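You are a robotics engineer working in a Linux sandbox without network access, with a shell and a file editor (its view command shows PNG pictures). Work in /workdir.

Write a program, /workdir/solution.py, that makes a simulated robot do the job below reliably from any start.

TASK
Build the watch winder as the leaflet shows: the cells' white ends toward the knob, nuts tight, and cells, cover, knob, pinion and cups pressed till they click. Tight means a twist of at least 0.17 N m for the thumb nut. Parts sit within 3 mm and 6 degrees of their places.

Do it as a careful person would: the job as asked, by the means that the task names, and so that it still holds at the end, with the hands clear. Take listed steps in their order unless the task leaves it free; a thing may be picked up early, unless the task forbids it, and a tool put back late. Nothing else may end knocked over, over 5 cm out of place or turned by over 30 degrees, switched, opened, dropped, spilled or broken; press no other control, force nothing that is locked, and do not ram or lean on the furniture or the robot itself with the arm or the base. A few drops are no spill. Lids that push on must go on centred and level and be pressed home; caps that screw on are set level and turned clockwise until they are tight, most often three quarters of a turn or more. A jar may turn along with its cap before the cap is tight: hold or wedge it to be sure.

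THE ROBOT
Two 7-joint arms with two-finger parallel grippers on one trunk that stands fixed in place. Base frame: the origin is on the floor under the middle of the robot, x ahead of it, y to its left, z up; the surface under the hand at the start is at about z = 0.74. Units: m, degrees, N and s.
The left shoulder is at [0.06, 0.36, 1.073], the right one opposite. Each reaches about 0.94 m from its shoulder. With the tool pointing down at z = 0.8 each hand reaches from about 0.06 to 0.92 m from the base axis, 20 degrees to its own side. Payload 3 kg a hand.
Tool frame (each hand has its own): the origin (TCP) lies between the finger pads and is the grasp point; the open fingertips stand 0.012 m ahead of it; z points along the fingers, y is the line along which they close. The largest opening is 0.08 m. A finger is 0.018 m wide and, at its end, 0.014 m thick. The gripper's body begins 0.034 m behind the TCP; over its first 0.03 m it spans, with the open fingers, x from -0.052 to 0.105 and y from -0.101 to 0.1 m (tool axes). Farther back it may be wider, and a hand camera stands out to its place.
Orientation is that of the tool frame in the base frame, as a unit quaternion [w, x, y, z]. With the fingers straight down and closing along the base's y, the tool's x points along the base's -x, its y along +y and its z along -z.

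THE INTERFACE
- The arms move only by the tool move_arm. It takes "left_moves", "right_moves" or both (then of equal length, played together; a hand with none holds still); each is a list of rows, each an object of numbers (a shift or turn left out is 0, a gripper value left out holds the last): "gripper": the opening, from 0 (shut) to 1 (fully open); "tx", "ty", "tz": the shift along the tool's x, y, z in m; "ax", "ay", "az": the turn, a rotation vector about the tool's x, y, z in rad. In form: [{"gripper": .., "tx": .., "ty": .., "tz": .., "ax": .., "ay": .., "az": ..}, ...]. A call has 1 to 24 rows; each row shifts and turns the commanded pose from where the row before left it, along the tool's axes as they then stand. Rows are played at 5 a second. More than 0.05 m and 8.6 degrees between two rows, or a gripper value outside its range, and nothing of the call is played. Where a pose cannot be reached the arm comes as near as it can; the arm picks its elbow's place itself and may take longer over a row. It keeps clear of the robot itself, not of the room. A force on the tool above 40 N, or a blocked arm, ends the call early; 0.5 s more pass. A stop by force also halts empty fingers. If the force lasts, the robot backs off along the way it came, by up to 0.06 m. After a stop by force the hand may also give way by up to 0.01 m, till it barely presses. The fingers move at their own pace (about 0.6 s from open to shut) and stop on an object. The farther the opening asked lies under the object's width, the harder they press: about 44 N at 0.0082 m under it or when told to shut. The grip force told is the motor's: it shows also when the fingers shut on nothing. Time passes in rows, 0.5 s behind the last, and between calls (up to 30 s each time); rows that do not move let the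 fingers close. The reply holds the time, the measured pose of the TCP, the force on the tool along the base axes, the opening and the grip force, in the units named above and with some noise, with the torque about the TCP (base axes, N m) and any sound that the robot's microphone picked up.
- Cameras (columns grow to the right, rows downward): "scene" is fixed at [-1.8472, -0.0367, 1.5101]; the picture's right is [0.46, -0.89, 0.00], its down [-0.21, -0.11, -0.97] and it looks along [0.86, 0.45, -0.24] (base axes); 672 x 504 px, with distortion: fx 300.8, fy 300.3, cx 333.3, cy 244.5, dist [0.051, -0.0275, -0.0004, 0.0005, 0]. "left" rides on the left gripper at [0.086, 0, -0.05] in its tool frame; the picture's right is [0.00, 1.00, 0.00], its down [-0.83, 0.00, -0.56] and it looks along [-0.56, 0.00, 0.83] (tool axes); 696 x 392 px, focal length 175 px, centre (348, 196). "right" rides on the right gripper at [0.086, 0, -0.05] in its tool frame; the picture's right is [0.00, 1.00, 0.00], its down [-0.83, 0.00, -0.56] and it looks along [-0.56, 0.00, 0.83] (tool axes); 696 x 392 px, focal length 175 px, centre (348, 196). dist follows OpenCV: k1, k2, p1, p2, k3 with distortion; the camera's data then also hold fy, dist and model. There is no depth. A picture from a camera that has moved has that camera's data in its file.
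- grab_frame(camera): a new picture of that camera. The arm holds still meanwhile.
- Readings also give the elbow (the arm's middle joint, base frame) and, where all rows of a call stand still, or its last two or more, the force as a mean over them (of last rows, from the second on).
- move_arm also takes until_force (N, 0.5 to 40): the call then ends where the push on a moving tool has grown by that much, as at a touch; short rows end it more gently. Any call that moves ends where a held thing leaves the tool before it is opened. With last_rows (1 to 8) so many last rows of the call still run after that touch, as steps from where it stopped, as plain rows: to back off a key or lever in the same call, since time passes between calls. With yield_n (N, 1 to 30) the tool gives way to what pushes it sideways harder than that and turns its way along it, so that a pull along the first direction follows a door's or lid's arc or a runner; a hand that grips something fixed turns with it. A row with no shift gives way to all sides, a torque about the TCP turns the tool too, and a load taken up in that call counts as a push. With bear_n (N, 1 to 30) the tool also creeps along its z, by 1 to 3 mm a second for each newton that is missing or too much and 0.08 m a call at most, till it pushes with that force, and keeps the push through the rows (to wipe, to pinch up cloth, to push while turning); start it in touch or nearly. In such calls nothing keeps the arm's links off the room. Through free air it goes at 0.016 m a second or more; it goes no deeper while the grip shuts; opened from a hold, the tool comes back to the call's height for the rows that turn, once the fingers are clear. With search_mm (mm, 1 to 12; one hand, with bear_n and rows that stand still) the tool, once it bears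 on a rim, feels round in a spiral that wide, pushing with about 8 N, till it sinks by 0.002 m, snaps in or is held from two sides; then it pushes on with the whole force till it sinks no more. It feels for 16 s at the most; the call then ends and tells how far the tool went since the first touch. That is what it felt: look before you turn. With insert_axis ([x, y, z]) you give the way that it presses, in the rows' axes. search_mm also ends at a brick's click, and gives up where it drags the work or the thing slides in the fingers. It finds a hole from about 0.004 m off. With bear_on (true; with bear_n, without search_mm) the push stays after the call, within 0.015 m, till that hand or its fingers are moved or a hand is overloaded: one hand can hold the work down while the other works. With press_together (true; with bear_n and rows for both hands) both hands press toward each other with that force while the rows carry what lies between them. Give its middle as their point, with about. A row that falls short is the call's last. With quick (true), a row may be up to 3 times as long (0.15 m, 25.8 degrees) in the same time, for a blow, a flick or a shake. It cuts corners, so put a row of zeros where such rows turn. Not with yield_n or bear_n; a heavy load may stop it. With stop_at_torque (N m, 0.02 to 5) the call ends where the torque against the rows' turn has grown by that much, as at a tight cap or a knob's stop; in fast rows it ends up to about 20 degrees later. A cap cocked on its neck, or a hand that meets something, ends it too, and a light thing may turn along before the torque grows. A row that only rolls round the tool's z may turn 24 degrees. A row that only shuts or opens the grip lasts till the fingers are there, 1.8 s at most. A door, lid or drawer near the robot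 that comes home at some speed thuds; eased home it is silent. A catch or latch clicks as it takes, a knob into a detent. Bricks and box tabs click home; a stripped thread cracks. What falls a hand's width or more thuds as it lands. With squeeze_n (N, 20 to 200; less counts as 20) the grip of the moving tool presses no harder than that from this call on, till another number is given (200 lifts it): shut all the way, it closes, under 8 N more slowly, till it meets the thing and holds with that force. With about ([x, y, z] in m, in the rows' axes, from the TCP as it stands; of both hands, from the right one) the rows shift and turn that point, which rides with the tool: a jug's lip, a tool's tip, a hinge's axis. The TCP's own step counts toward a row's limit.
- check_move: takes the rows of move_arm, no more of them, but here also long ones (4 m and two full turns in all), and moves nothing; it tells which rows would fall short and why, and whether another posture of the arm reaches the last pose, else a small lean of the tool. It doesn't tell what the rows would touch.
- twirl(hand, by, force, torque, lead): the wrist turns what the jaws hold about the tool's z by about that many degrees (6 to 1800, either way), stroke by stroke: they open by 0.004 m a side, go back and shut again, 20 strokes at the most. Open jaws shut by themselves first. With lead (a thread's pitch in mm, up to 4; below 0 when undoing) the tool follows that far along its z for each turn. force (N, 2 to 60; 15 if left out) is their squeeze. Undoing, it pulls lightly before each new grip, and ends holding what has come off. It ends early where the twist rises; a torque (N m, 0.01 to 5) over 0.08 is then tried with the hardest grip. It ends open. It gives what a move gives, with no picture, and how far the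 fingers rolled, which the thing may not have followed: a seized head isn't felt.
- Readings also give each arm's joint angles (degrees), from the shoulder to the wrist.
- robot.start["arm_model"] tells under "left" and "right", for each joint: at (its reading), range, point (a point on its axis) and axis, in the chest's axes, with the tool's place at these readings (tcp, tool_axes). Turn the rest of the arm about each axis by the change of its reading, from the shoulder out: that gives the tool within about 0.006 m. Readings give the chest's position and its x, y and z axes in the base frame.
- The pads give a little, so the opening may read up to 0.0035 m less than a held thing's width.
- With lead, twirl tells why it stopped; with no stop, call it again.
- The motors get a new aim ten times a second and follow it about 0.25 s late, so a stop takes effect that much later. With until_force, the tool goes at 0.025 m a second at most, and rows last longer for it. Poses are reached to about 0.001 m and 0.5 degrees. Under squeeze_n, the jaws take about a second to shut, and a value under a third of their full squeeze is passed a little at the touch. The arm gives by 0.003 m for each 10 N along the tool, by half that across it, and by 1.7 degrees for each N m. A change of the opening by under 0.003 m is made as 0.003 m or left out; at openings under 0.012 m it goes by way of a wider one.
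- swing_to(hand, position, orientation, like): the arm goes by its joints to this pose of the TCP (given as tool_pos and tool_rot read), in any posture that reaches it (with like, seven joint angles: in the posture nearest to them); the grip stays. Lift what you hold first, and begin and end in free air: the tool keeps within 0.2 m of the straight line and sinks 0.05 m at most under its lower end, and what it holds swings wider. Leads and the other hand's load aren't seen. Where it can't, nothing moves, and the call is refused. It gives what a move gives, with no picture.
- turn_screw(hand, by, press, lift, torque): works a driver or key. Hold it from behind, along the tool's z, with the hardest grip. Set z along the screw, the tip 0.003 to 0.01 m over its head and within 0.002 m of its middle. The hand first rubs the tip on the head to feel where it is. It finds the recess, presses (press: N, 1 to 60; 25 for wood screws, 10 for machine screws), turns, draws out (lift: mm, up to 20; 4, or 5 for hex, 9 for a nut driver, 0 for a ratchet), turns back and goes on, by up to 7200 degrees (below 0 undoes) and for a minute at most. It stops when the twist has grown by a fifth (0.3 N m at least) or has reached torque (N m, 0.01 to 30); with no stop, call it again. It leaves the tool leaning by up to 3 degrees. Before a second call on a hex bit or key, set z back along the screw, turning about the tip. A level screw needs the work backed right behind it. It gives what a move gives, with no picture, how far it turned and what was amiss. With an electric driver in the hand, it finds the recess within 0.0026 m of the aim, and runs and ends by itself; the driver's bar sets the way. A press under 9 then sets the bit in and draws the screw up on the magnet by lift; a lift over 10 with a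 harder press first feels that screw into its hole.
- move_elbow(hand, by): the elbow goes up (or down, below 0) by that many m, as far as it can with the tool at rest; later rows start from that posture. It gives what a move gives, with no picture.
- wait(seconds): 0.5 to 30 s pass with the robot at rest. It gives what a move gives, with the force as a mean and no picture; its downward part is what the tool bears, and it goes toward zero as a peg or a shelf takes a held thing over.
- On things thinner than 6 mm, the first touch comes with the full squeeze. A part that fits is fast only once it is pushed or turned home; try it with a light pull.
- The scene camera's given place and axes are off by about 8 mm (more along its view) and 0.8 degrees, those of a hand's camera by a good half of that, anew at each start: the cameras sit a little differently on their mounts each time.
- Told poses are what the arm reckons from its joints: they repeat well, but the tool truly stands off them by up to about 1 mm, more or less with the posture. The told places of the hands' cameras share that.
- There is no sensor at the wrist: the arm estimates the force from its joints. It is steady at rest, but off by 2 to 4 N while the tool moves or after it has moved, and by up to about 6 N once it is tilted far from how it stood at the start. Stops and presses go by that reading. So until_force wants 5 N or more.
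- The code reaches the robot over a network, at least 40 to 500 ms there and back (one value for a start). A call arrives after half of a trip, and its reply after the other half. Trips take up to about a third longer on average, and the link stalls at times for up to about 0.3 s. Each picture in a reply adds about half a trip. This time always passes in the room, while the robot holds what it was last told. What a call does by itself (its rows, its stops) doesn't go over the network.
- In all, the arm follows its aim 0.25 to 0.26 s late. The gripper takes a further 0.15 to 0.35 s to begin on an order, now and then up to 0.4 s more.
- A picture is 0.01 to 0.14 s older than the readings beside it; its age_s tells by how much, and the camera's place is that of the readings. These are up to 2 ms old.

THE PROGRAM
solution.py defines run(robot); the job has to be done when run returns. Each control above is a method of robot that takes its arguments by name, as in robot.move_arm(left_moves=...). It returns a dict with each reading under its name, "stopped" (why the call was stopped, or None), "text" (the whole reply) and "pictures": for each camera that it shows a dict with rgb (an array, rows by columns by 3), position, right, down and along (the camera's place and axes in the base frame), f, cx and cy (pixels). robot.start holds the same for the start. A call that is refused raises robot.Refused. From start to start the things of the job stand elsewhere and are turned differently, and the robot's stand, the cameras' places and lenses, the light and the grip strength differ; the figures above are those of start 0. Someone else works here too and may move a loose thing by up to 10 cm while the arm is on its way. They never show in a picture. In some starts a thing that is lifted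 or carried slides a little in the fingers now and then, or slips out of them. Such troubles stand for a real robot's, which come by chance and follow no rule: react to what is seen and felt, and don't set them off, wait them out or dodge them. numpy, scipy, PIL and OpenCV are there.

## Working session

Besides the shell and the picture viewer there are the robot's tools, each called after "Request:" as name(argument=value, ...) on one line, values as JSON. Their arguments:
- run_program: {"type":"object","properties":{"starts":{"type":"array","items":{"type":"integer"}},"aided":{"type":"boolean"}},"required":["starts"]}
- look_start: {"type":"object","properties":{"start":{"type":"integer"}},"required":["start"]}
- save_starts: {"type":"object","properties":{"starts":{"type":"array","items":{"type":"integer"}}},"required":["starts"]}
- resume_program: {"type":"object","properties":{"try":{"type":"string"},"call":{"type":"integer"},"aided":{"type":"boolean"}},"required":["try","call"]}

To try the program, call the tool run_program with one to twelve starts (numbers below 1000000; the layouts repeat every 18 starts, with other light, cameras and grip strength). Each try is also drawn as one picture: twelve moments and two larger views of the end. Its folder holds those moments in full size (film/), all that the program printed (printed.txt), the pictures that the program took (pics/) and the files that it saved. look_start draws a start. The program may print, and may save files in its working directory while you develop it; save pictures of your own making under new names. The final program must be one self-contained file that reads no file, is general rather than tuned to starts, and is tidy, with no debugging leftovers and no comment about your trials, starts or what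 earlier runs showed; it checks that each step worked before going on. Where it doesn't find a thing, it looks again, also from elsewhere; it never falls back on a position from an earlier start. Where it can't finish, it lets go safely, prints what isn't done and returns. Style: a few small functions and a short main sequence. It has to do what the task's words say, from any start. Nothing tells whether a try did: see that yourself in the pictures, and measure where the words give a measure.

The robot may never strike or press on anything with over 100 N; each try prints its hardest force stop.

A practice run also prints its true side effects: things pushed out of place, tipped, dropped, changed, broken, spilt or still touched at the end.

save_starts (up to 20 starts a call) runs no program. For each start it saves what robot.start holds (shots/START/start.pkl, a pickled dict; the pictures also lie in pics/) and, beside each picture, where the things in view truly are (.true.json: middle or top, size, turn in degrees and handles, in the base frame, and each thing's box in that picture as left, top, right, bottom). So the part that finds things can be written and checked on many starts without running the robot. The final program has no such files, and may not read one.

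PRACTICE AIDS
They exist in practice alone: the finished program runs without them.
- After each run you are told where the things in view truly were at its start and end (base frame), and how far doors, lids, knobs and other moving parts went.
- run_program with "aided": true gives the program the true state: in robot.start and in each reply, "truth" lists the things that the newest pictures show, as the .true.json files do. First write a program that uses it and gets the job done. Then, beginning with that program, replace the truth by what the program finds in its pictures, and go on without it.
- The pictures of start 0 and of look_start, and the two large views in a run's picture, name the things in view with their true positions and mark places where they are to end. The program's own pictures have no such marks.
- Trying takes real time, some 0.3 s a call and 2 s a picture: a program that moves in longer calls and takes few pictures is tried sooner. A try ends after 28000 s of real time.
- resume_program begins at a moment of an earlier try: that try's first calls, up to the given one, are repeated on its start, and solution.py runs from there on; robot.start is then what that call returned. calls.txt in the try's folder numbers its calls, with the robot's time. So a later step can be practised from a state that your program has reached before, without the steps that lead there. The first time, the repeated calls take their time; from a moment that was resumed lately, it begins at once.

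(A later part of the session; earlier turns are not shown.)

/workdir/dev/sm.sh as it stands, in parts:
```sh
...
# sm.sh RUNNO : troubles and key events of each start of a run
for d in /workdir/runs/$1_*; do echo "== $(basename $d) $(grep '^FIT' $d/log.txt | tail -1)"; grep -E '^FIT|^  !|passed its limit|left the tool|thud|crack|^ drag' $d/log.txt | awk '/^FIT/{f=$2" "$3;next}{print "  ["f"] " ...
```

Request:
run_program(starts=[7,9,12,15,17,3], aided=true)

```text
start 7: the program crashed; ended at 670 s after 378 calls; force stops 0; side effects: none; picture: runs/026_start7/film.png
truly, at the start (base frame, m): winder base middle [0.784, 0.02, 0.775], turned -17.0 degrees; motor middle [0.726, 0.281, 0.759], turned -29.0 degrees; small gear middle [0.546, 0.116, 0.747], turned -156.0 degrees; large gear middle [0.552, 0.262, 0.756], turned 46.0 degrees; spacer middle [0.68, 0.276, 0.754], turned 95.0 degrees; small gear middle [0.624, 0.253, 0.747], turned 15.0 degrees; large gear middle [0.703, 0.155, 0.756], turned 44.0 degrees; spacer middle [0.728, 0.22, 0.754], turned -11.0 degrees; brass bridge middle [0.614, -0.073, 0.757], turned -89.0 degrees; gold watch middle [0.711, -0.188, 0.758], turned 140.0 degrees; silver watch middle [0.693, -0.324, 0.758], turned -39.0 degrees; cell middle [0.895, 0.394, 0.747], turned 177.0 degrees; cell middle [0.542, 0.049, 0.747], turned 171.0 degrees; cell cover middle [0.598, 0.397, 0.75], turned -81.0 degrees; red pinion middle [0.527, 0.201, 0.747], turned -79.0 degrees; thumb nut middle [0.565, -0.511, 0.747], turned -157.0 degrees
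truly, at the end (base frame, m): winder base middle [0.784, 0.02, 0.775], turned -17.0 degrees; small gear middle [0.546, 0.116, 0.747], turned -156.0 degrees; large gear middle [0.688, 0.446, 0.753], turned -13.0 degrees; spacer middle [0.68, 0.276, 0.754], turned 95.0 degrees; small gear middle [0.735, 0.32, 0.747], turned 14.0 degrees; large gear middle [0.703, 0.155, 0.756], turned 44.0 degrees; spacer middle [0.735, 0.231, 0.754], turned -12.0 degrees; brass bridge middle [0.614, -0.073, 0.757], turned -89.0 degrees; gold watch middle [0.711, -0.188, 0.758], turned 140.0 degrees; silver watch middle [0.693, -0.324, 0.758], turned -39.0 degrees; cell middle [0.895, 0.394, 0.747], turned 177.0 degrees; cell middle [0.542, 0.049, 0.747], turned 171.0 degrees; cell cover middle [0.598, 0.397, 0.75], turned -81.0 degrees; red pinion middle [0.674, 0.351, 0.747], turned -78.0 degrees; thumb nut middle [0.565, -0.511, 0.747], turned -157.0 degrees; watch cup middle [0.809, -0.137, 0.754], turned -34.0 degrees
TOUCH lean -75 model 95.8 tcp 82.3
TOUCH lean -62 model 79.9 tcp 63.0
TOUCH lean -50 model 61.5 tcp 41.8
TOUCH lean -40 model 44.1 tcp 22.2
TOUCH lean 20 model -12.5 tcp 14.9
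TOUCH lean 30 model -1.6 tcp 15.2
TOUCH lean 40 model 9.4 tcp 15.4
TOUCH lean 55 model 25.3 tcp 16.7
knob the right arm did not get where it was sent
motor 85 0.12 90 [0.74, 0.76]
pinion the left arm did not get where it was sent
small gear the left arm did not get where it was sent
large gear 100 0.14 122 [0.72, 0.786]
spacer the left arm did not get where it was sent
thumb nut the right arm did not get where it was sent
cup the right arm did not get where it was sent
gold watch the right arm did not get where it was sent
cover the right arm did not get where it was sent
small gear the right arm did not get where it was sent
thumb nut the right arm did not get where it was sent
Traceback (most recent call last):
  File "solution.py", line 1347, in run
    for arm in bench.arms: sweep(bench,arm,(0.4,0.58,0.71))
                           ~~~~~^^^^^^^^^^^^^^^^^^^^^^^^^^^
  File "solution.py", line 703, in sweep
    return look_from(bench, arm, [hand_pose((x, (y + shift) * arm.side, TABLE + 0.19), 0, (0, 15 * (x < 0.5), 0))
  File "solution.py", line 695, in look_from
    bench.travel(arm, tool, opening=0.08)
    ~~~~~~~~~~~~^^^^^^^^^^^^^^^^^^^^^^^^^
  File "solution.py", line 670, in travel
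    self.travel(other, other.parking)
    ~~~~~~~~~~~^^^^^^^^^^^^^^^^^^^^^^
  File "solution.py", line 681, in travel
    arm.go(way[-1])
    ~~~~~~^^^^^^^^^
  File "solution.py", line 589, in go
    raise Trouble(f"the {self.name} arm did not get where it was sent")
<run_path>.Trouble: the right arm did not get where it was sent

start 9: the program crashed; ended at 226 s after 146 calls; force stops 0; side effects: none; picture: runs/026_start9/film.png
truly, at the start (base frame, m): winder base middle [0.625, -0.181, 0.775], turned -102.0 degrees; motor middle [0.525, 0.181, 0.759], turned -46.0 degrees; small gear middle [0.341, 0.07, 0.747], turned -110.0 degrees; large gear middle [0.593, 0.149, 0.756], turned -114.0 degrees; spacer middle [0.564, 0.024, 0.754], turned -140.0 degrees; small gear middle [0.598, -0.028, 0.747], turned -153.0 degrees; large gear middle [0.665, 0.058, 0.756], turned -41.0 degrees; spacer middle [0.583, 0.277, 0.754], turned -2.0 degrees; brass bridge middle [0.362, -0.108, 0.757], turned -91.0 degrees; gold watch middle [0.457, -0.49, 0.758], turned 11.0 degrees; silver watch middle [0.556, -0.461, 0.758], turned -127.0 degrees; cell middle [0.729, 0.209, 0.747], turned -44.0 degrees; cell middle [0.449, 0.093, 0.747], turned 98.0 degrees; cell cover middle [0.391, 0.256, 0.75], turned -132.0 degrees; red pinion middle [0.501, -0.079, 0.747], turned -16.0 degrees; watch cup middle [0.469, -0.375, 0.754], turned -171.0 degrees
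truly, at the end (base frame, m): winder base middle [0.625, -0.181, 0.775], turned -102.0 degrees; motor middle [0.525, 0.181, 0.759], turned -46.0 degrees; small gear middle [0.341, 0.07, 0.747], turned -110.0 degrees; large gear middle [0.593, 0.149, 0.756], turned -114.0 degrees; spacer middle [0.564, 0.024, 0.754], turned -140.0 degrees; small gear middle [0.598, -0.028, 0.747], turned -153.0 degrees; large gear middle [0.665, 0.058, 0.756], turned -41.0 degrees; spacer middle [0.583, 0.277, 0.754], turned -2.0 degrees; brass bridge middle [0.362, -0.108, 0.757], turned -91.0 degrees; gold watch middle [0.457, -0.49, 0.758], turned 11.0 degrees; silver watch middle [0.556, -0.461, 0.758], turned -127.0 degrees; cell middle [0.729, 0.209, 0.747], turned -44.0 degrees; cell middle [0.449, 0.093, 0.747], turned 98.0 degrees; cell cover middle [0.391, 0.256, 0.75], turned -132.0 degrees; red pinion middle [0.501, -0.079, 0.747], turned -16.0 degrees; thumb nut middle [0.346, -0.525, 0.747], turned 179.0 degrees
touch the left arm did not get where it was sent
knob the right arm did not get where it was sent
motor the right arm did not get where it was sent
pinion the right arm did not get where it was sent
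small gear the right arm did not get where it was sent
large gear the right arm did not get where it was sent
spacer the right arm did not get where it was sent
thumb nut the right arm did not get where it was sent
cup the right arm did not get where it was sent
gold watch the right arm did not get where it was sent
cover the right arm did not get where it was sent
small gear the right arm did not get where it was sent
thumb nut the right arm did not get where it was sent
Traceback (most recent call last):
  File "solution.py", line 1347, in run
    for arm in bench.arms: sweep(bench,arm,(0.4,0.58,0.71))
                           ~~~~~^^^^^^^^^^^^^^^^^^^^^^^^^^^
  File "solution.py", line 703, in sweep
    return look_from(bench, arm, [hand_pose((x, (y + shift) * arm.side, TABLE + 0.19), 0, (0, 15 * (x < 0.5), 0))
  File "solution.py", line 695, in look_from
    bench.travel(arm, tool, opening=0.08)
    ~~~~~~~~~~~~^^^^^^^^^^^^^^^^^^^^^^^^^
  File "solution.py", line 670, in travel
    self.travel(other, other.parking)
    ~~~~~~~~~~~^^^^^^^^^^^^^^^^^^^^^^
  File "solution.py", line 681, in travel
    arm.go(way[-1])
    ~~~~~~^^^^^^^^^
  File "solution.py", line 589, in go
    raise Trouble(f"the {self.name} arm did not get where it was sent")
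<run_path>.Trouble: the right arm did not get where it was sent

start 12: the program crashed; ended at 397 s after 268 calls; force stops 0; side effects: none; picture: runs/026_start12/film.png
truly, at the start (base frame, m): winder base middle [0.664, -0.072, 0.775], turned 95.0 degrees; motor middle [0.827, -0.029, 0.759], turned 68.0 degrees; small gear middle [0.552, 0.035, 0.747], turned -84.0 degrees; large gear middle [0.852, 0.223, 0.756], turned -151.0 degrees; spacer middle [0.6, 0.351, 0.754], turned 81.0 degrees; small gear middle [0.72, 0.26, 0.747], turned -26.0 degrees; large gear middle [0.796, 0.406, 0.756], turned -58.0 degrees; spacer middle [0.641, 0.44, 0.754], turned -98.0 degrees; brass bridge middle [0.495, -0.095, 0.757], turned -89.0 degrees; gold watch middle [0.488, -0.256, 0.758], turned -92.0 degrees; silver watch middle [0.692, -0.318, 0.758], turned -136.0 degrees; cell middle [0.642, 0.156, 0.747], turned 91.0 degrees; cell middle [0.705, 0.207, 0.747], turned 175.0 degrees; cell cover middle [0.579, 0.287, 0.75], turned -25.0 degrees; red pinion middle [0.49, 0.093, 0.747], turned 21.0 degrees; thumb nut middle [0.792, -0.416, 0.747], turned 140.0 degrees
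truly, at the end (base frame, m): winder base middle [0.664, -0.072, 0.775], turned 95.0 degrees; motor middle [0.827, -0.029, 0.759], turned 68.0 degrees; small gear middle [0.552, 0.035, 0.747], turned -84.0 degrees; large gear middle [0.852, 0.223, 0.756], turned -151.0 degrees; spacer middle [0.6, 0.351, 0.754], turned 81.0 degrees; small gear middle [0.721, 0.274, 0.747], turned -27.0 degrees; large gear middle [0.794, 0.411, 0.756], turned -58.0 degrees; spacer middle [0.645, 0.44, 0.754], turned -100.0 degrees; brass bridge middle [0.495, -0.095, 0.757], turned -89.0 degrees; gold watch middle [0.488, -0.256, 0.758], turned -92.0 degrees; silver watch middle [0.692, -0.318, 0.758], turned -136.0 degrees; cell middle [0.642, 0.156, 0.747], turned 91.0 degrees; cell middle [0.705, 0.207, 0.747], turned 175.0 degrees; cell cover middle [0.579, 0.287, 0.75], turned -25.0 degrees; red pinion middle [0.601, 0.095, 0.747], turned 81.0 degrees; thumb nut middle [0.649, -0.486, 0.747], turned 142.0 degrees
pinion the right arm did not get where it was sent
small gear the left arm did not get where it was sent
large gear the left arm did not get where it was sent
spacer the left arm did not get where it was sent
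thumb nut the right arm did not get where it was sent
cup the right arm did not get where it was sent
silver watch the right arm did not get where it was sent
cover the right arm did not get where it was sent
small gear the right arm did not get where it was sent
thumb nut the right arm did not get where it was sent
Traceback (most recent call last):
  File "solution.py", line 1347, in run
    for arm in bench.arms: sweep(bench,arm,(0.4,0.58,0.71))
                           ~~~~~^^^^^^^^^^^^^^^^^^^^^^^^^^^
  File "solution.py", line 703, in sweep
    return look_from(bench, arm, [hand_pose((x, (y + shift) * arm.side, TABLE + 0.19), 0, (0, 15 * (x < 0.5), 0))
  File "solution.py", line 695, in look_from
    bench.travel(arm, tool, opening=0.08)
    ~~~~~~~~~~~~^^^^^^^^^^^^^^^^^^^^^^^^^
  File "solution.py", line 670, in travel
    self.travel(other, other.parking)
    ~~~~~~~~~~~^^^^^^^^^^^^^^^^^^^^^^
  File "solution.py", line 681, in travel
    arm.go(way[-1])
    ~~~~~~^^^^^^^^^
  File "solution.py", line 589, in go
    raise Trouble(f"the {self.name} arm did not get where it was sent")
<run_path>.Trouble: the right arm did not get where it was sent

start 15: the program crashed; ended at 458 s after 283 calls; force stops 0; side effects: winder idler1 on the floor; winder nut0 is still touched; picture: runs/026_start15/film.png
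truly, at the start (base frame, m): winder base middle [0.617, 0.059, 0.775], turned -5.0 degrees; motor middle [0.611, 0.173, 0.759], turned 124.0 degrees; small gear middle [0.487, 0.289, 0.747], turned 20.0 degrees; large gear middle [0.737, 0.334, 0.756], turned 151.0 degrees; spacer middle [0.727, 0.167, 0.754], turned -23.0 degrees; small gear middle [0.661, 0.244, 0.747], turned 99.0 degrees; large gear middle [0.661, 0.472, 0.756], turned 25.0 degrees; spacer middle [0.407, 0.288, 0.754], turned -171.0 degrees; brass bridge middle [0.397, 0.001, 0.757], turned -86.0 degrees; gold watch middle [0.629, -0.102, 0.758], turned -119.0 degrees; silver watch middle [0.692, -0.402, 0.758], turned 46.0 degrees; cell middle [0.686, 0.186, 0.747], turned 75.0 degrees; cell middle [0.552, 0.217, 0.747], turned -28.0 degrees; cell cover middle [0.512, 0.404, 0.75], turned 38.0 degrees; red pinion middle [0.49, 0.188, 0.747], turned 64.0 degrees; thumb nut middle [0.452, -0.26, 0.747], turned 93.0 degrees
truly, at the end (base frame, m): winder base middle [0.617, 0.059, 0.775], turned -5.0 degrees; motor middle [0.615, 0.17, 0.759], turned 120.0 degrees; small gear middle [0.487, 0.289, 0.747], turned 20.0 degrees; large gear middle [0.737, 0.334, 0.756], turned 151.0 degrees; spacer middle [0.727, 0.167, 0.754], turned -23.0 degrees; large gear middle [0.71, 0.49, 0.753], turned 124.0 degrees; spacer middle [0.621, 0.363, 0.748], turned 150.0 degrees; brass bridge middle [0.397, 0.001, 0.757], turned -86.0 degrees; gold watch middle [0.629, -0.102, 0.758], turned -119.0 degrees; silver watch middle [0.692, -0.402, 0.758], turned 46.0 degrees; cell middle [0.686, 0.186, 0.747], turned 75.0 degrees; cell middle [0.552, 0.217, 0.747], turned -28.0 degrees; cell cover middle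 [0.512, 0.404, 0.75], turned 38.0 degrees; red pinion middle [0.555, 0.291, 0.747], turned 64.0 degrees; thumb nut middle [0.515, -0.348, 0.96], turned 77.0 degrees; watch cup middle [0.594, -0.476, 0.754], turned 88.0 degrees
efused: row 1 steps farther than a row can; nothing moved
Traceback (most recent call last):
  File "solution.py", line 534, in call
    reply = control(**arguments)
  File "solution.py", line 1205, in ctl
    r=control(**kw); DEV['n']+=1; DEV['clock']=r['clock']; h=self.name; rows=kw.get(h+'_moves')
Refused: row 1 steps farther than a row can; nothing moved

The above exception was the direct cause of the following exception:

Traceback (most recent call last):
  File "solution.py", line 1347, in run
    for arm in bench.arms: sweep(bench,arm,(0.4,0.58,0.71))
                           ~~~~~^^^^^^^^^^^^^^^^^^^^^^^^^^^
  File "solution.py", line 703, in sweep
    return look_from(bench, arm, [hand_pose((x, (y + shift) * arm.side, TABLE + 0.19), 0, (0, 15 * (x < 0.5), 0))
  File "solution.py", line 695, in look_from
    bench.travel(arm, tool, opening=0.08)
    ~~~~~~~~~~~~^^^^^^^^^^^^^^^^^^^^^^^^^
  File "solution.py", line 670, in travel
    self.travel(other, other.parking)
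    ~~~~~~~~~~~^^^^^^^^^^^^^^^^^^^^^^
  File "solution.py", line 679, in travel
    if not arm.follow([arm.tool, *way], opening):
           ~~~~~~~~~~^^^^^^^^^^^^^^^^^^^^^^^^^^^
  File "solution.py", line 575, in follow
    return all(self.play(rows[first:first + 24], **options) for first in range(0, len(rows), 24))
  File "solution.py", line 575, in <genexpr>
    return all(self.play(rows[first:first + 24], **options) for first in range(0, len(rows), 24))
               ~~~~~~~~~^^^^^^^^^^^^^^^^^^^^^^^^^^^^^^^^^^^
  File "solution.py", line 565, in play
    return self.call(self.robot.move_arm, **{f"{self.name}_moves": rows}, **options)
           ~~~~~~~~~^^^^^^^^^^^^^^^^^^^^^^^^^^^^^^^^^^^^^^^^^^^^^^^^^^^^^^^^^^^^^^^^
  File "solution.py", line 1210, in _call2
    return _call(self,ctl,**kw)
  File "solution.py", line 536, in call
    raise Trouble(f"the robot refused: {refusal}") from refusal
<run_path>.Trouble: the robot refused: row 1 steps farther than a row can; nothing moved

start 17: the program ran to its end; ended at 606 s after 411 calls; force stops 0; side effects: none; picture: runs/026_start17/film.png
truly, at the start (base frame, m): winder base middle [0.787, -0.193, 0.775], turned -80.0 degrees; motor middle [0.924, 0.169, 0.759], turned -122.0 degrees; small gear middle [0.622, -0.095, 0.747], turned -120.0 degrees; large gear middle [0.835, 0.107, 0.756], turned 41.0 degrees; spacer middle [0.669, 0.201, 0.754], turned -39.0 degrees; small gear middle [0.701, 0.107, 0.747], turned 66.0 degrees; large gear middle [0.577, 0.261, 0.756], turned -73.0 degrees; spacer middle [0.619, 0.184, 0.754], turned 25.0 degrees; brass bridge middle [0.53, -0.113, 0.757], turned -90.0 degrees; gold watch middle [0.553, -0.524, 0.758], turned -42.0 degrees; silver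 watch middle [0.785, -0.545, 0.758], turned -177.0 degrees; cell middle [0.528, 0.206, 0.747], turned 7.0 degrees; cell middle [0.708, -0.003, 0.747], turned -11.0 degrees; cell cover middle [0.744, 0.303, 0.75], turned 46.0 degrees; red pinion middle [0.493, 0.281, 0.747], turned -10.0 degrees; thumb nut middle [0.583, -0.31, 0.747], turned 170.0 degrees
truly, at the end (base frame, m): winder base middle [0.787, -0.193, 0.775], turned -80.0 degrees; motor middle [0.924, 0.169, 0.759], turned -122.0 degrees; small gear middle [0.63, -0.085, 0.747], turned -118.0 degrees; large gear middle [0.835, 0.107, 0.756], turned 41.0 degrees; spacer middle [0.669, 0.201, 0.754], turned -39.0 degrees; small gear middle [0.706, 0.111, 0.747], turned 35.0 degrees; large gear middle [0.586, 0.276, 0.756], turned -74.0 degrees; spacer middle [0.615, 0.168, 0.754], turned 24.0 degrees; brass bridge middle [0.53, -0.113, 0.757], turned -90.0 degrees; gold watch middle [0.553, -0.524, 0.758], turned -42.0 degrees; silver watch middle [0.785, -0.545, 0.758], turned -177.0 degrees; cell middle [0.528, 0.206, 0.747], turned 7.0 degrees; cell middle [0.708, -0.003, 0.747], turned -11.0 degrees; cell cover middle [0.708, 0.287, 0.75], turned 171.0 degrees; thumb nut middle [0.649, -0.533, 0.747], turned -174.0 degrees; watch cup middle [0.647, -0.17, 0.754], turned -47.0 degrees
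knob the right arm did not get where it was sent
pinion the left arm did not get where it was sent
small gear the left arm did not get where it was sent
large gear the left arm did not get where it was sent
spacer the left arm did not get where it was sent
thumb nut 85 0.12 0 [0.74, 0.753]
cup the right arm did not get where it was sent
cover 85 0.11 0 [0.74, 0.761]
small gear the left arm did not get where it was sent
thumb nut the right arm did not get where it was sent

start 3: the program crashed; ended at 167 s after 91 calls; force stops 0; side effects: winder knob is still touched; picture: runs/026_start3/film.png
truly, at the start (base frame, m): winder base middle [0.578, -0.262, 0.775], turned -12.0 degrees; motor middle [0.318, -0.014, 0.759], turned 167.0 degrees; small gear middle [0.552, -0.088, 0.747], turned 140.0 degrees; large gear middle [0.516, 0.031, 0.756], turned -19.0 degrees; spacer middle [0.452, 0.047, 0.754], turned 54.0 degrees; small gear middle [0.465, 0.233, 0.747], turned 145.0 degrees; large gear middle [0.391, 0.174, 0.756], turned 19.0 degrees; spacer middle [0.582, 0.187, 0.754], turned -32.0 degrees; brass bridge middle [0.373, -0.18, 0.757], turned -86.0 degrees; gold watch middle [0.521, -0.576, 0.758], turned 38.0 degrees; silver watch middle [0.762, -0.459, 0.758], turned 16.0 degrees; cell middle [0.735, 0.112, 0.747], turned 111.0 degrees; cell middle [0.468, -0.143, 0.747], turned 171.0 degrees; cell cover middle [0.382, 0.331, 0.75], turned 138.0 degrees; red pinion middle [0.59, 0.12, 0.747], turned -83.0 degrees; thumb nut middle [0.523, -0.37, 0.747], turned 168.0 degrees
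truly, at the end (base frame, m): winder base middle [0.578, -0.262, 0.775], turned -12.0 degrees; motor middle [0.318, -0.014, 0.759], turned 167.0 degrees; small gear middle [0.552, -0.088, 0.747], turned 140.0 degrees; large gear middle [0.516, 0.031, 0.756], turned -19.0 degrees; spacer middle [0.452, 0.047, 0.754], turned 54.0 degrees; small gear middle [0.465, 0.233, 0.747], turned 145.0 degrees; large gear middle [0.391, 0.174, 0.756], turned 19.0 degrees; spacer middle [0.582, 0.187, 0.754], turned -32.0 degrees; brass bridge middle [0.373, -0.18, 0.757], turned -86.0 degrees; gold watch middle [0.521, -0.576, 0.758], turned 38.0 degrees; silver watch middle [0.762, -0.459, 0.758], turned 16.0 degrees; cell middle [0.735, 0.112, 0.747], turned 111.0 degrees; cell middle [0.468, -0.143, 0.747], turned 171.0 degrees; cell cover middle [0.382, 0.331, 0.75], turned 138.0 degrees; red pinion middle [0.59, 0.12, 0.747], turned -83.0 degrees; thumb nut middle [0.523, -0.37, 0.747], turned 168.0 degrees
knob the right arm did not get where it was sent
the right arm did not get where it was sent
Traceback (most recent call last):
  File "solution.py", line 1347, in run
    for arm in bench.arms: sweep(bench,arm,(0.4,0.58,0.71))
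                           ~~~~~^^^^^^^^^^^^^^^^^^^^^^^^^^^
  File "solution.py", line 703, in sweep
    return look_from(bench, arm, [hand_pose((x, (y + shift) * arm.side, TABLE + 0.19), 0, (0, 15 * (x < 0.5), 0))
  File "solution.py", line 695, in look_from
    bench.travel(arm, tool, opening=0.08)
    ~~~~~~~~~~~~^^^^^^^^^^^^^^^^^^^^^^^^^
  File "solution.py", line 670, in travel
    self.travel(other, other.parking)
    ~~~~~~~~~~~^^^^^^^^^^^^^^^^^^^^^^
  File "solution.py", line 681, in travel
    arm.go(way[-1])
    ~~~~~~^^^^^^^^^
  File "solution.py", line 589, in go
    raise Trouble(f"the {self.name} arm did not get where it was sent")
<run_path>.Trouble: the right arm did not get where it was sent
```

```bash
cd /workdir; f() { sed -E 's/head pan[^|]*\|?//; s/stops so far[^|]*//; s/ F \[.*\] w/ w/' | cut -c1-${1:-150}; }; awk '/^ stock/{p++} p>=2' runs/026_start9/log.txt | f | head -42; echo; awk '/^ stock/{p++} p>=2' runs/026_start3/log.txt | f | tail -n +14 | head -14
```

```text
 stock [ 624.6 -181.7  740.     0.     0.  -102. ] 19 of 19 bridge[ 362. -108.] cover[392. 257.] cup[ 459. -263.] cup[ 468. -375.] large gear[665.  58
    #53 116.7 r 17 [ 349.7 -550.6 1049.1] yaw 0.0 lean 0.3 j [-33, -35, -1, 155, 0, 60, -33] w 80.0 g 0.1 
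    #54 121.3 l 16 [657.2 420.4 892.3] yaw -0.3 lean 65.1 j [84, -99, -105, 132, -164, 42, 68] w 19.5 g 0.1 
    #55 122.0 l 2 [660.9 420.  892.7] yaw -0.1 lean 65.1 j [85, -99, -104, 132, -164, 42, 67] w 19.5 g 0.0 
    #56 122.9 l -{'by': 0.3} [660.7 420.1 892.7] yaw -0.3 lean 65.1 j [85, -99, -104, 132, -164, 42, 67] w 19.5 g 0.1 
    #57 123.7 l 2 [663.2 418.7 893.8] yaw -0.7 lean 65.5 j [85, -99, -104, 131, -164, 41, 67] w 19.5 g 0.0 
    #58 124.6 l -{'by': 0.3} [663.2 418.9 893.8] yaw -0.5 lean 65.5 j [85, -99, -104, 131, -164, 41, 67] w 19.5 g 0.0 
 approach knob right [ 555.7 -364.9  740.     0.     0.     0. ] lean 0 strain [0.  0.2 0. ]
  straighten left
    #59 127.8 l 9 [ 605.8  360.9 1073. ] yaw 0.1 lean 0.2 j [102, -60, -77, 114, -58, 89, 39] w 19.5 g 0.1 
    #60 129.8 l -{'by': 0.3} [ 605.7  360.7 1072.4] yaw 0.1 lean 0.2 j [88, -5, -86, 119, -6, 62, 4] w 19.5 g 0.0 
    #61 133.8 l -{'position': [0.605, 0.36, 1.073], 'orientation': [0, 0, 1, 0], 'like': [0, 0, 0, 118, 0, 62, 0]} [ 604.8  359.8 1073.2] yaw 0.0 lean
    #62 137.5 l 12 [ 351.5  549.1 1049.7] yaw 0.0 lean 0.1 j [1, -41, -32, 154, -23, 64, -14] w 19.5 g 0.0 
    #63 140.7 r 12 [ 556.8 -364.   889.2] yaw 45.2 lean 0.1 j [-13, 9, 12, 138, -3, 33, -43] w 34.0 g 0.1 
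    #64 look right
    #65 142.1 r 3 [ 555.2 -366.1  890.2] yaw 45.2 lean 0.1 j [-13, 9, 12, 138, -3, 33, -44] w 34.0 g 0.1 
    #66 143.1 r 2 [ 554.4 -365.4  812.3] yaw 44.7 lean 0.3 j [-11, 20, 9, 138, -9, 22, -39] w 34.0 g 0.1 
    #67 look right
  there True [ 555.9 -365.3  740.     0.     0.     0. ] agree 0.64 no truth
    #68 144.2 r 1 [ 556.5 -364.7  774.4] yaw 45.0 lean 0.3 j [-10, 26, 8, 136, -11, 18, -38] w 34.0 g 0.0 
    #69 145.8 r 4{'until_force': 8} [ 556.1 -365.4  758. ] yaw 45.0 lean 0.4 j [-9, 29, 6, 135, -12, 17, -37] w 34.0 g 0.1 
    #70 146.5 r 1 [ 556.  -365.5  758.1] yaw 45.0 lean 0.2 j [-10, 29, 7, 135, -11, 16, -37] w 34.0 g 0.1 
    #71 147.8 r 1{'squeeze_n': 200} [ 555.9 -365.4  758. ] yaw 45.0 lean 0.2 j [-10, 29, 7, 135, -11, 16, -37] w 22.5 g 32.8 
    #72 148.9 r 3 [ 555.2 -365.4  778.2] yaw 45.0 lean 0.3 j [-11, 26, 8, 136, -10, 19, -38] w 22.5 g 32.3 
    #73 150.0 r 1 [ 555.7 -365.7  808.5] yaw 45.0 lean 0.2 j [-12, 21, 10, 138, -9, 22, -40] w 22.5 g 31.8 
    #74 154.6 r 14 [ 653.1 -444.2  883.4] yaw 15.1 lean 67.6 j [37, 28, -45, 133, 163, 45, -166] w 22.5 g 32.0 
    #75 155.5 r 5 [ 656.  -447.1  885.7] yaw 14.3 lean 69.4 j [23, 24, -32, 133, 164, 46, -173] w 22.5 g 32.1 
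    #76 156.7 r -{'by': 0.3} [ 655.3 -447.4  885.6] yaw 14.3 lean 69.4 j [9, 21, -18, 132, 164, 44, -179] w 22.5 g 32.0 
    #77 158.7 r 5 [ 699.9 -479.5  914. ] yaw 0.2 lean 99.9 j [-45, 36, 28, 129, 156, 76, -188] w 22.5 g 32.2 
    #78 159.6 r 1 [ 700.5 -480.4  879.2] yaw 0.4 lean 100.0 j [-45, 42, 28, 127, 154, 79, -190] w 22.5 g 32.2 
    #79 161.6 r 1{'squeeze_n': 200} [ 699.8 -480.3  879.2] yaw 0.2 lean 100.0 j [-45, 42, 28, 127, 154, 79, -190] w 80.0 g 0.1 heard: thud
    #80 162.8 r 3 [ 699.8 -480.2  879.2] yaw 0.2 lean 100.0 j [-45, 42, 28, 127, 154, 79, -190] w 80.0 g 0.0 
    #81 164.1 r 3 [ 699.9 -480.2  979.6] yaw 0.0 lean 99.9 j [-48, 25, 33, 132, 159, 71, -184] w 80.0 g 0.1 
    #82 167.0 r 14 [ 713.4 -479.8  915.1] yaw 24.8 lean 28.8 j [-26, 43, 23, 79, 163, -33, -206] w 80.0 g 0.1 
    #83 167.8 r 4 [ 713.4 -480.2  915.1] yaw 24.8 lean 28.9 j [-26, 43, 23, 79, 163, -32, -206] w 80.0 g 0.0 
    #84 168.7 r -{'by': 0.3} [ 713.4 -480.2  915. ] yaw 24.8 lean 28.9 j [-26, 43, 23, 79, 163, -32, -206] w 80.0 g 0.0 
    #85 169.5 r 4 [ 713.4 -480.3  915. ] yaw 24.8 lean 28.9 j [-26, 43, 23, 79, 163, -32, -206] w 80.0 g 0.1 
    #86 170.4 r -{'by': 0.3} [ 713.4 -480.3  915. ] yaw 24.8 lean 28.9 j [-26, 43, 23, 79, 163, -32, -206] w 80.0 g 0.1 
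 approach motor left [524.7 182.  740.    0.    0.  134.2] lean 0 strain [0.13 0.2  0.  ]
    #87 171.4 r 15 [ 671.  -488.   928.7] yaw 22.0 lean 26.6 j [-31, 36, 25, 89, 164, -32, -205] w 80.0 g 0.0 
    #88 172.2 r 9 [ 642.8 -492.6  937.8] yaw 19.9 lean 25.0 j [-34, 32, 26, 95, 165, -32, -203] w 80.0 g 0.1 
    #89 173.1 r -{'by': 0.3} [ 643.6 -491.7  937.8] yaw 20.0 lean 24.9 j [-33, 32, 26, 94, 165, -32, -203] w 80.0 g 0.0 

    #70 136.7 r 1 [ 596.3 -384.4  758.3] yaw 44.9 lean 0.4 j [-23, 34, 17, 126, -26, 23, -29] w 34.0 g 0.0 
    #71 137.6 r 1 [ 595.9 -383.5  758. ] yaw 45.0 lean 0.1 j [-23, 34, 18, 126, -26, 23, -29] w 34.0 g 0.1 
    #72 138.9 r 1{'squeeze_n': 200} [ 595.9 -383.8  758.1] yaw 44.9 lean 0.1 j [-23, 34, 18, 126, -26, 23, -29] w 22.6 g 34.3 
    #73 140.1 r 3 [ 595.9 -383.9  778.1] yaw 44.9 lean 0.1 j [-25, 31, 20, 128, -24, 25, -30] w 22.6 g 34.7 
    #74 141.5 r 2 [ 595.1 -383.6  839.2] yaw 44.9 lean 0.3 j [-30, 23, 26, 130, -19, 31, -34] w 22.6 g 34.1 
    #75 147.0 r 16 [678.8   0.  937. ] yaw 29.2 lean 125.2 j [-8, 58, 36, 111, 150, 98, -203] w 22.6 g 34.4 
    #76 148.1 r 1 [679.7   3.1 923.2] yaw 30.8 lean 124.9 j [-6, 60, 35, 109, 149, 98, -203] w 22.6 g 34.2 the right wrist leant on something, up to 6
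    #77 149.3 r -{'by': 0.3} [679.3   3.5 923. ] yaw 31.8 lean 124.8 j [0, 56, 29, 110, 155, 101, -198] w 22.6 g 34.2 the right wrist leant on somethi
    #78 150.2 r 1 [679.6   4.2 923.5] yaw 31.9 lean 125.0 j [0, 57, 29, 110, 155, 101, -198] w 22.6 g 34.1 the right wrist leant on something, up to 4
    #79 151.3 r -{'by': 0.3} [679.6   5.5 923.6] yaw 32.2 lean 125.1 j [4, 55, 25, 110, 158, 102, -196] w 22.6 g 34.0 the right wrist leant on somethi
    #80 152.9 r 4 [679.3   5.5 953.1] yaw 32.4 lean 124.9 j [3, 50, 26, 112, 160, 100, -195] w 22.6 g 33.5 hardest press of base, trunk or arm so far:
 set_down knob [ 600. -385.  740.    0.    0.    0.]
    #81 156.8 r 16 [ 609.4 -337.   841.5] yaw 43.5 lean 15.7 j [-23, 41, 30, 99, 159, -33, -208] w 22.6 g 34.1 hardest press of base, trunk or arm so 
    #82 157.7 r 2 [ 608.8 -338.5  840.9] yaw 43.5 lean 15.8 j [-23, 41, 31, 99, 159, -32, -208] w 22.6 g 34.5 hardest press of base, trunk or arm so f
```

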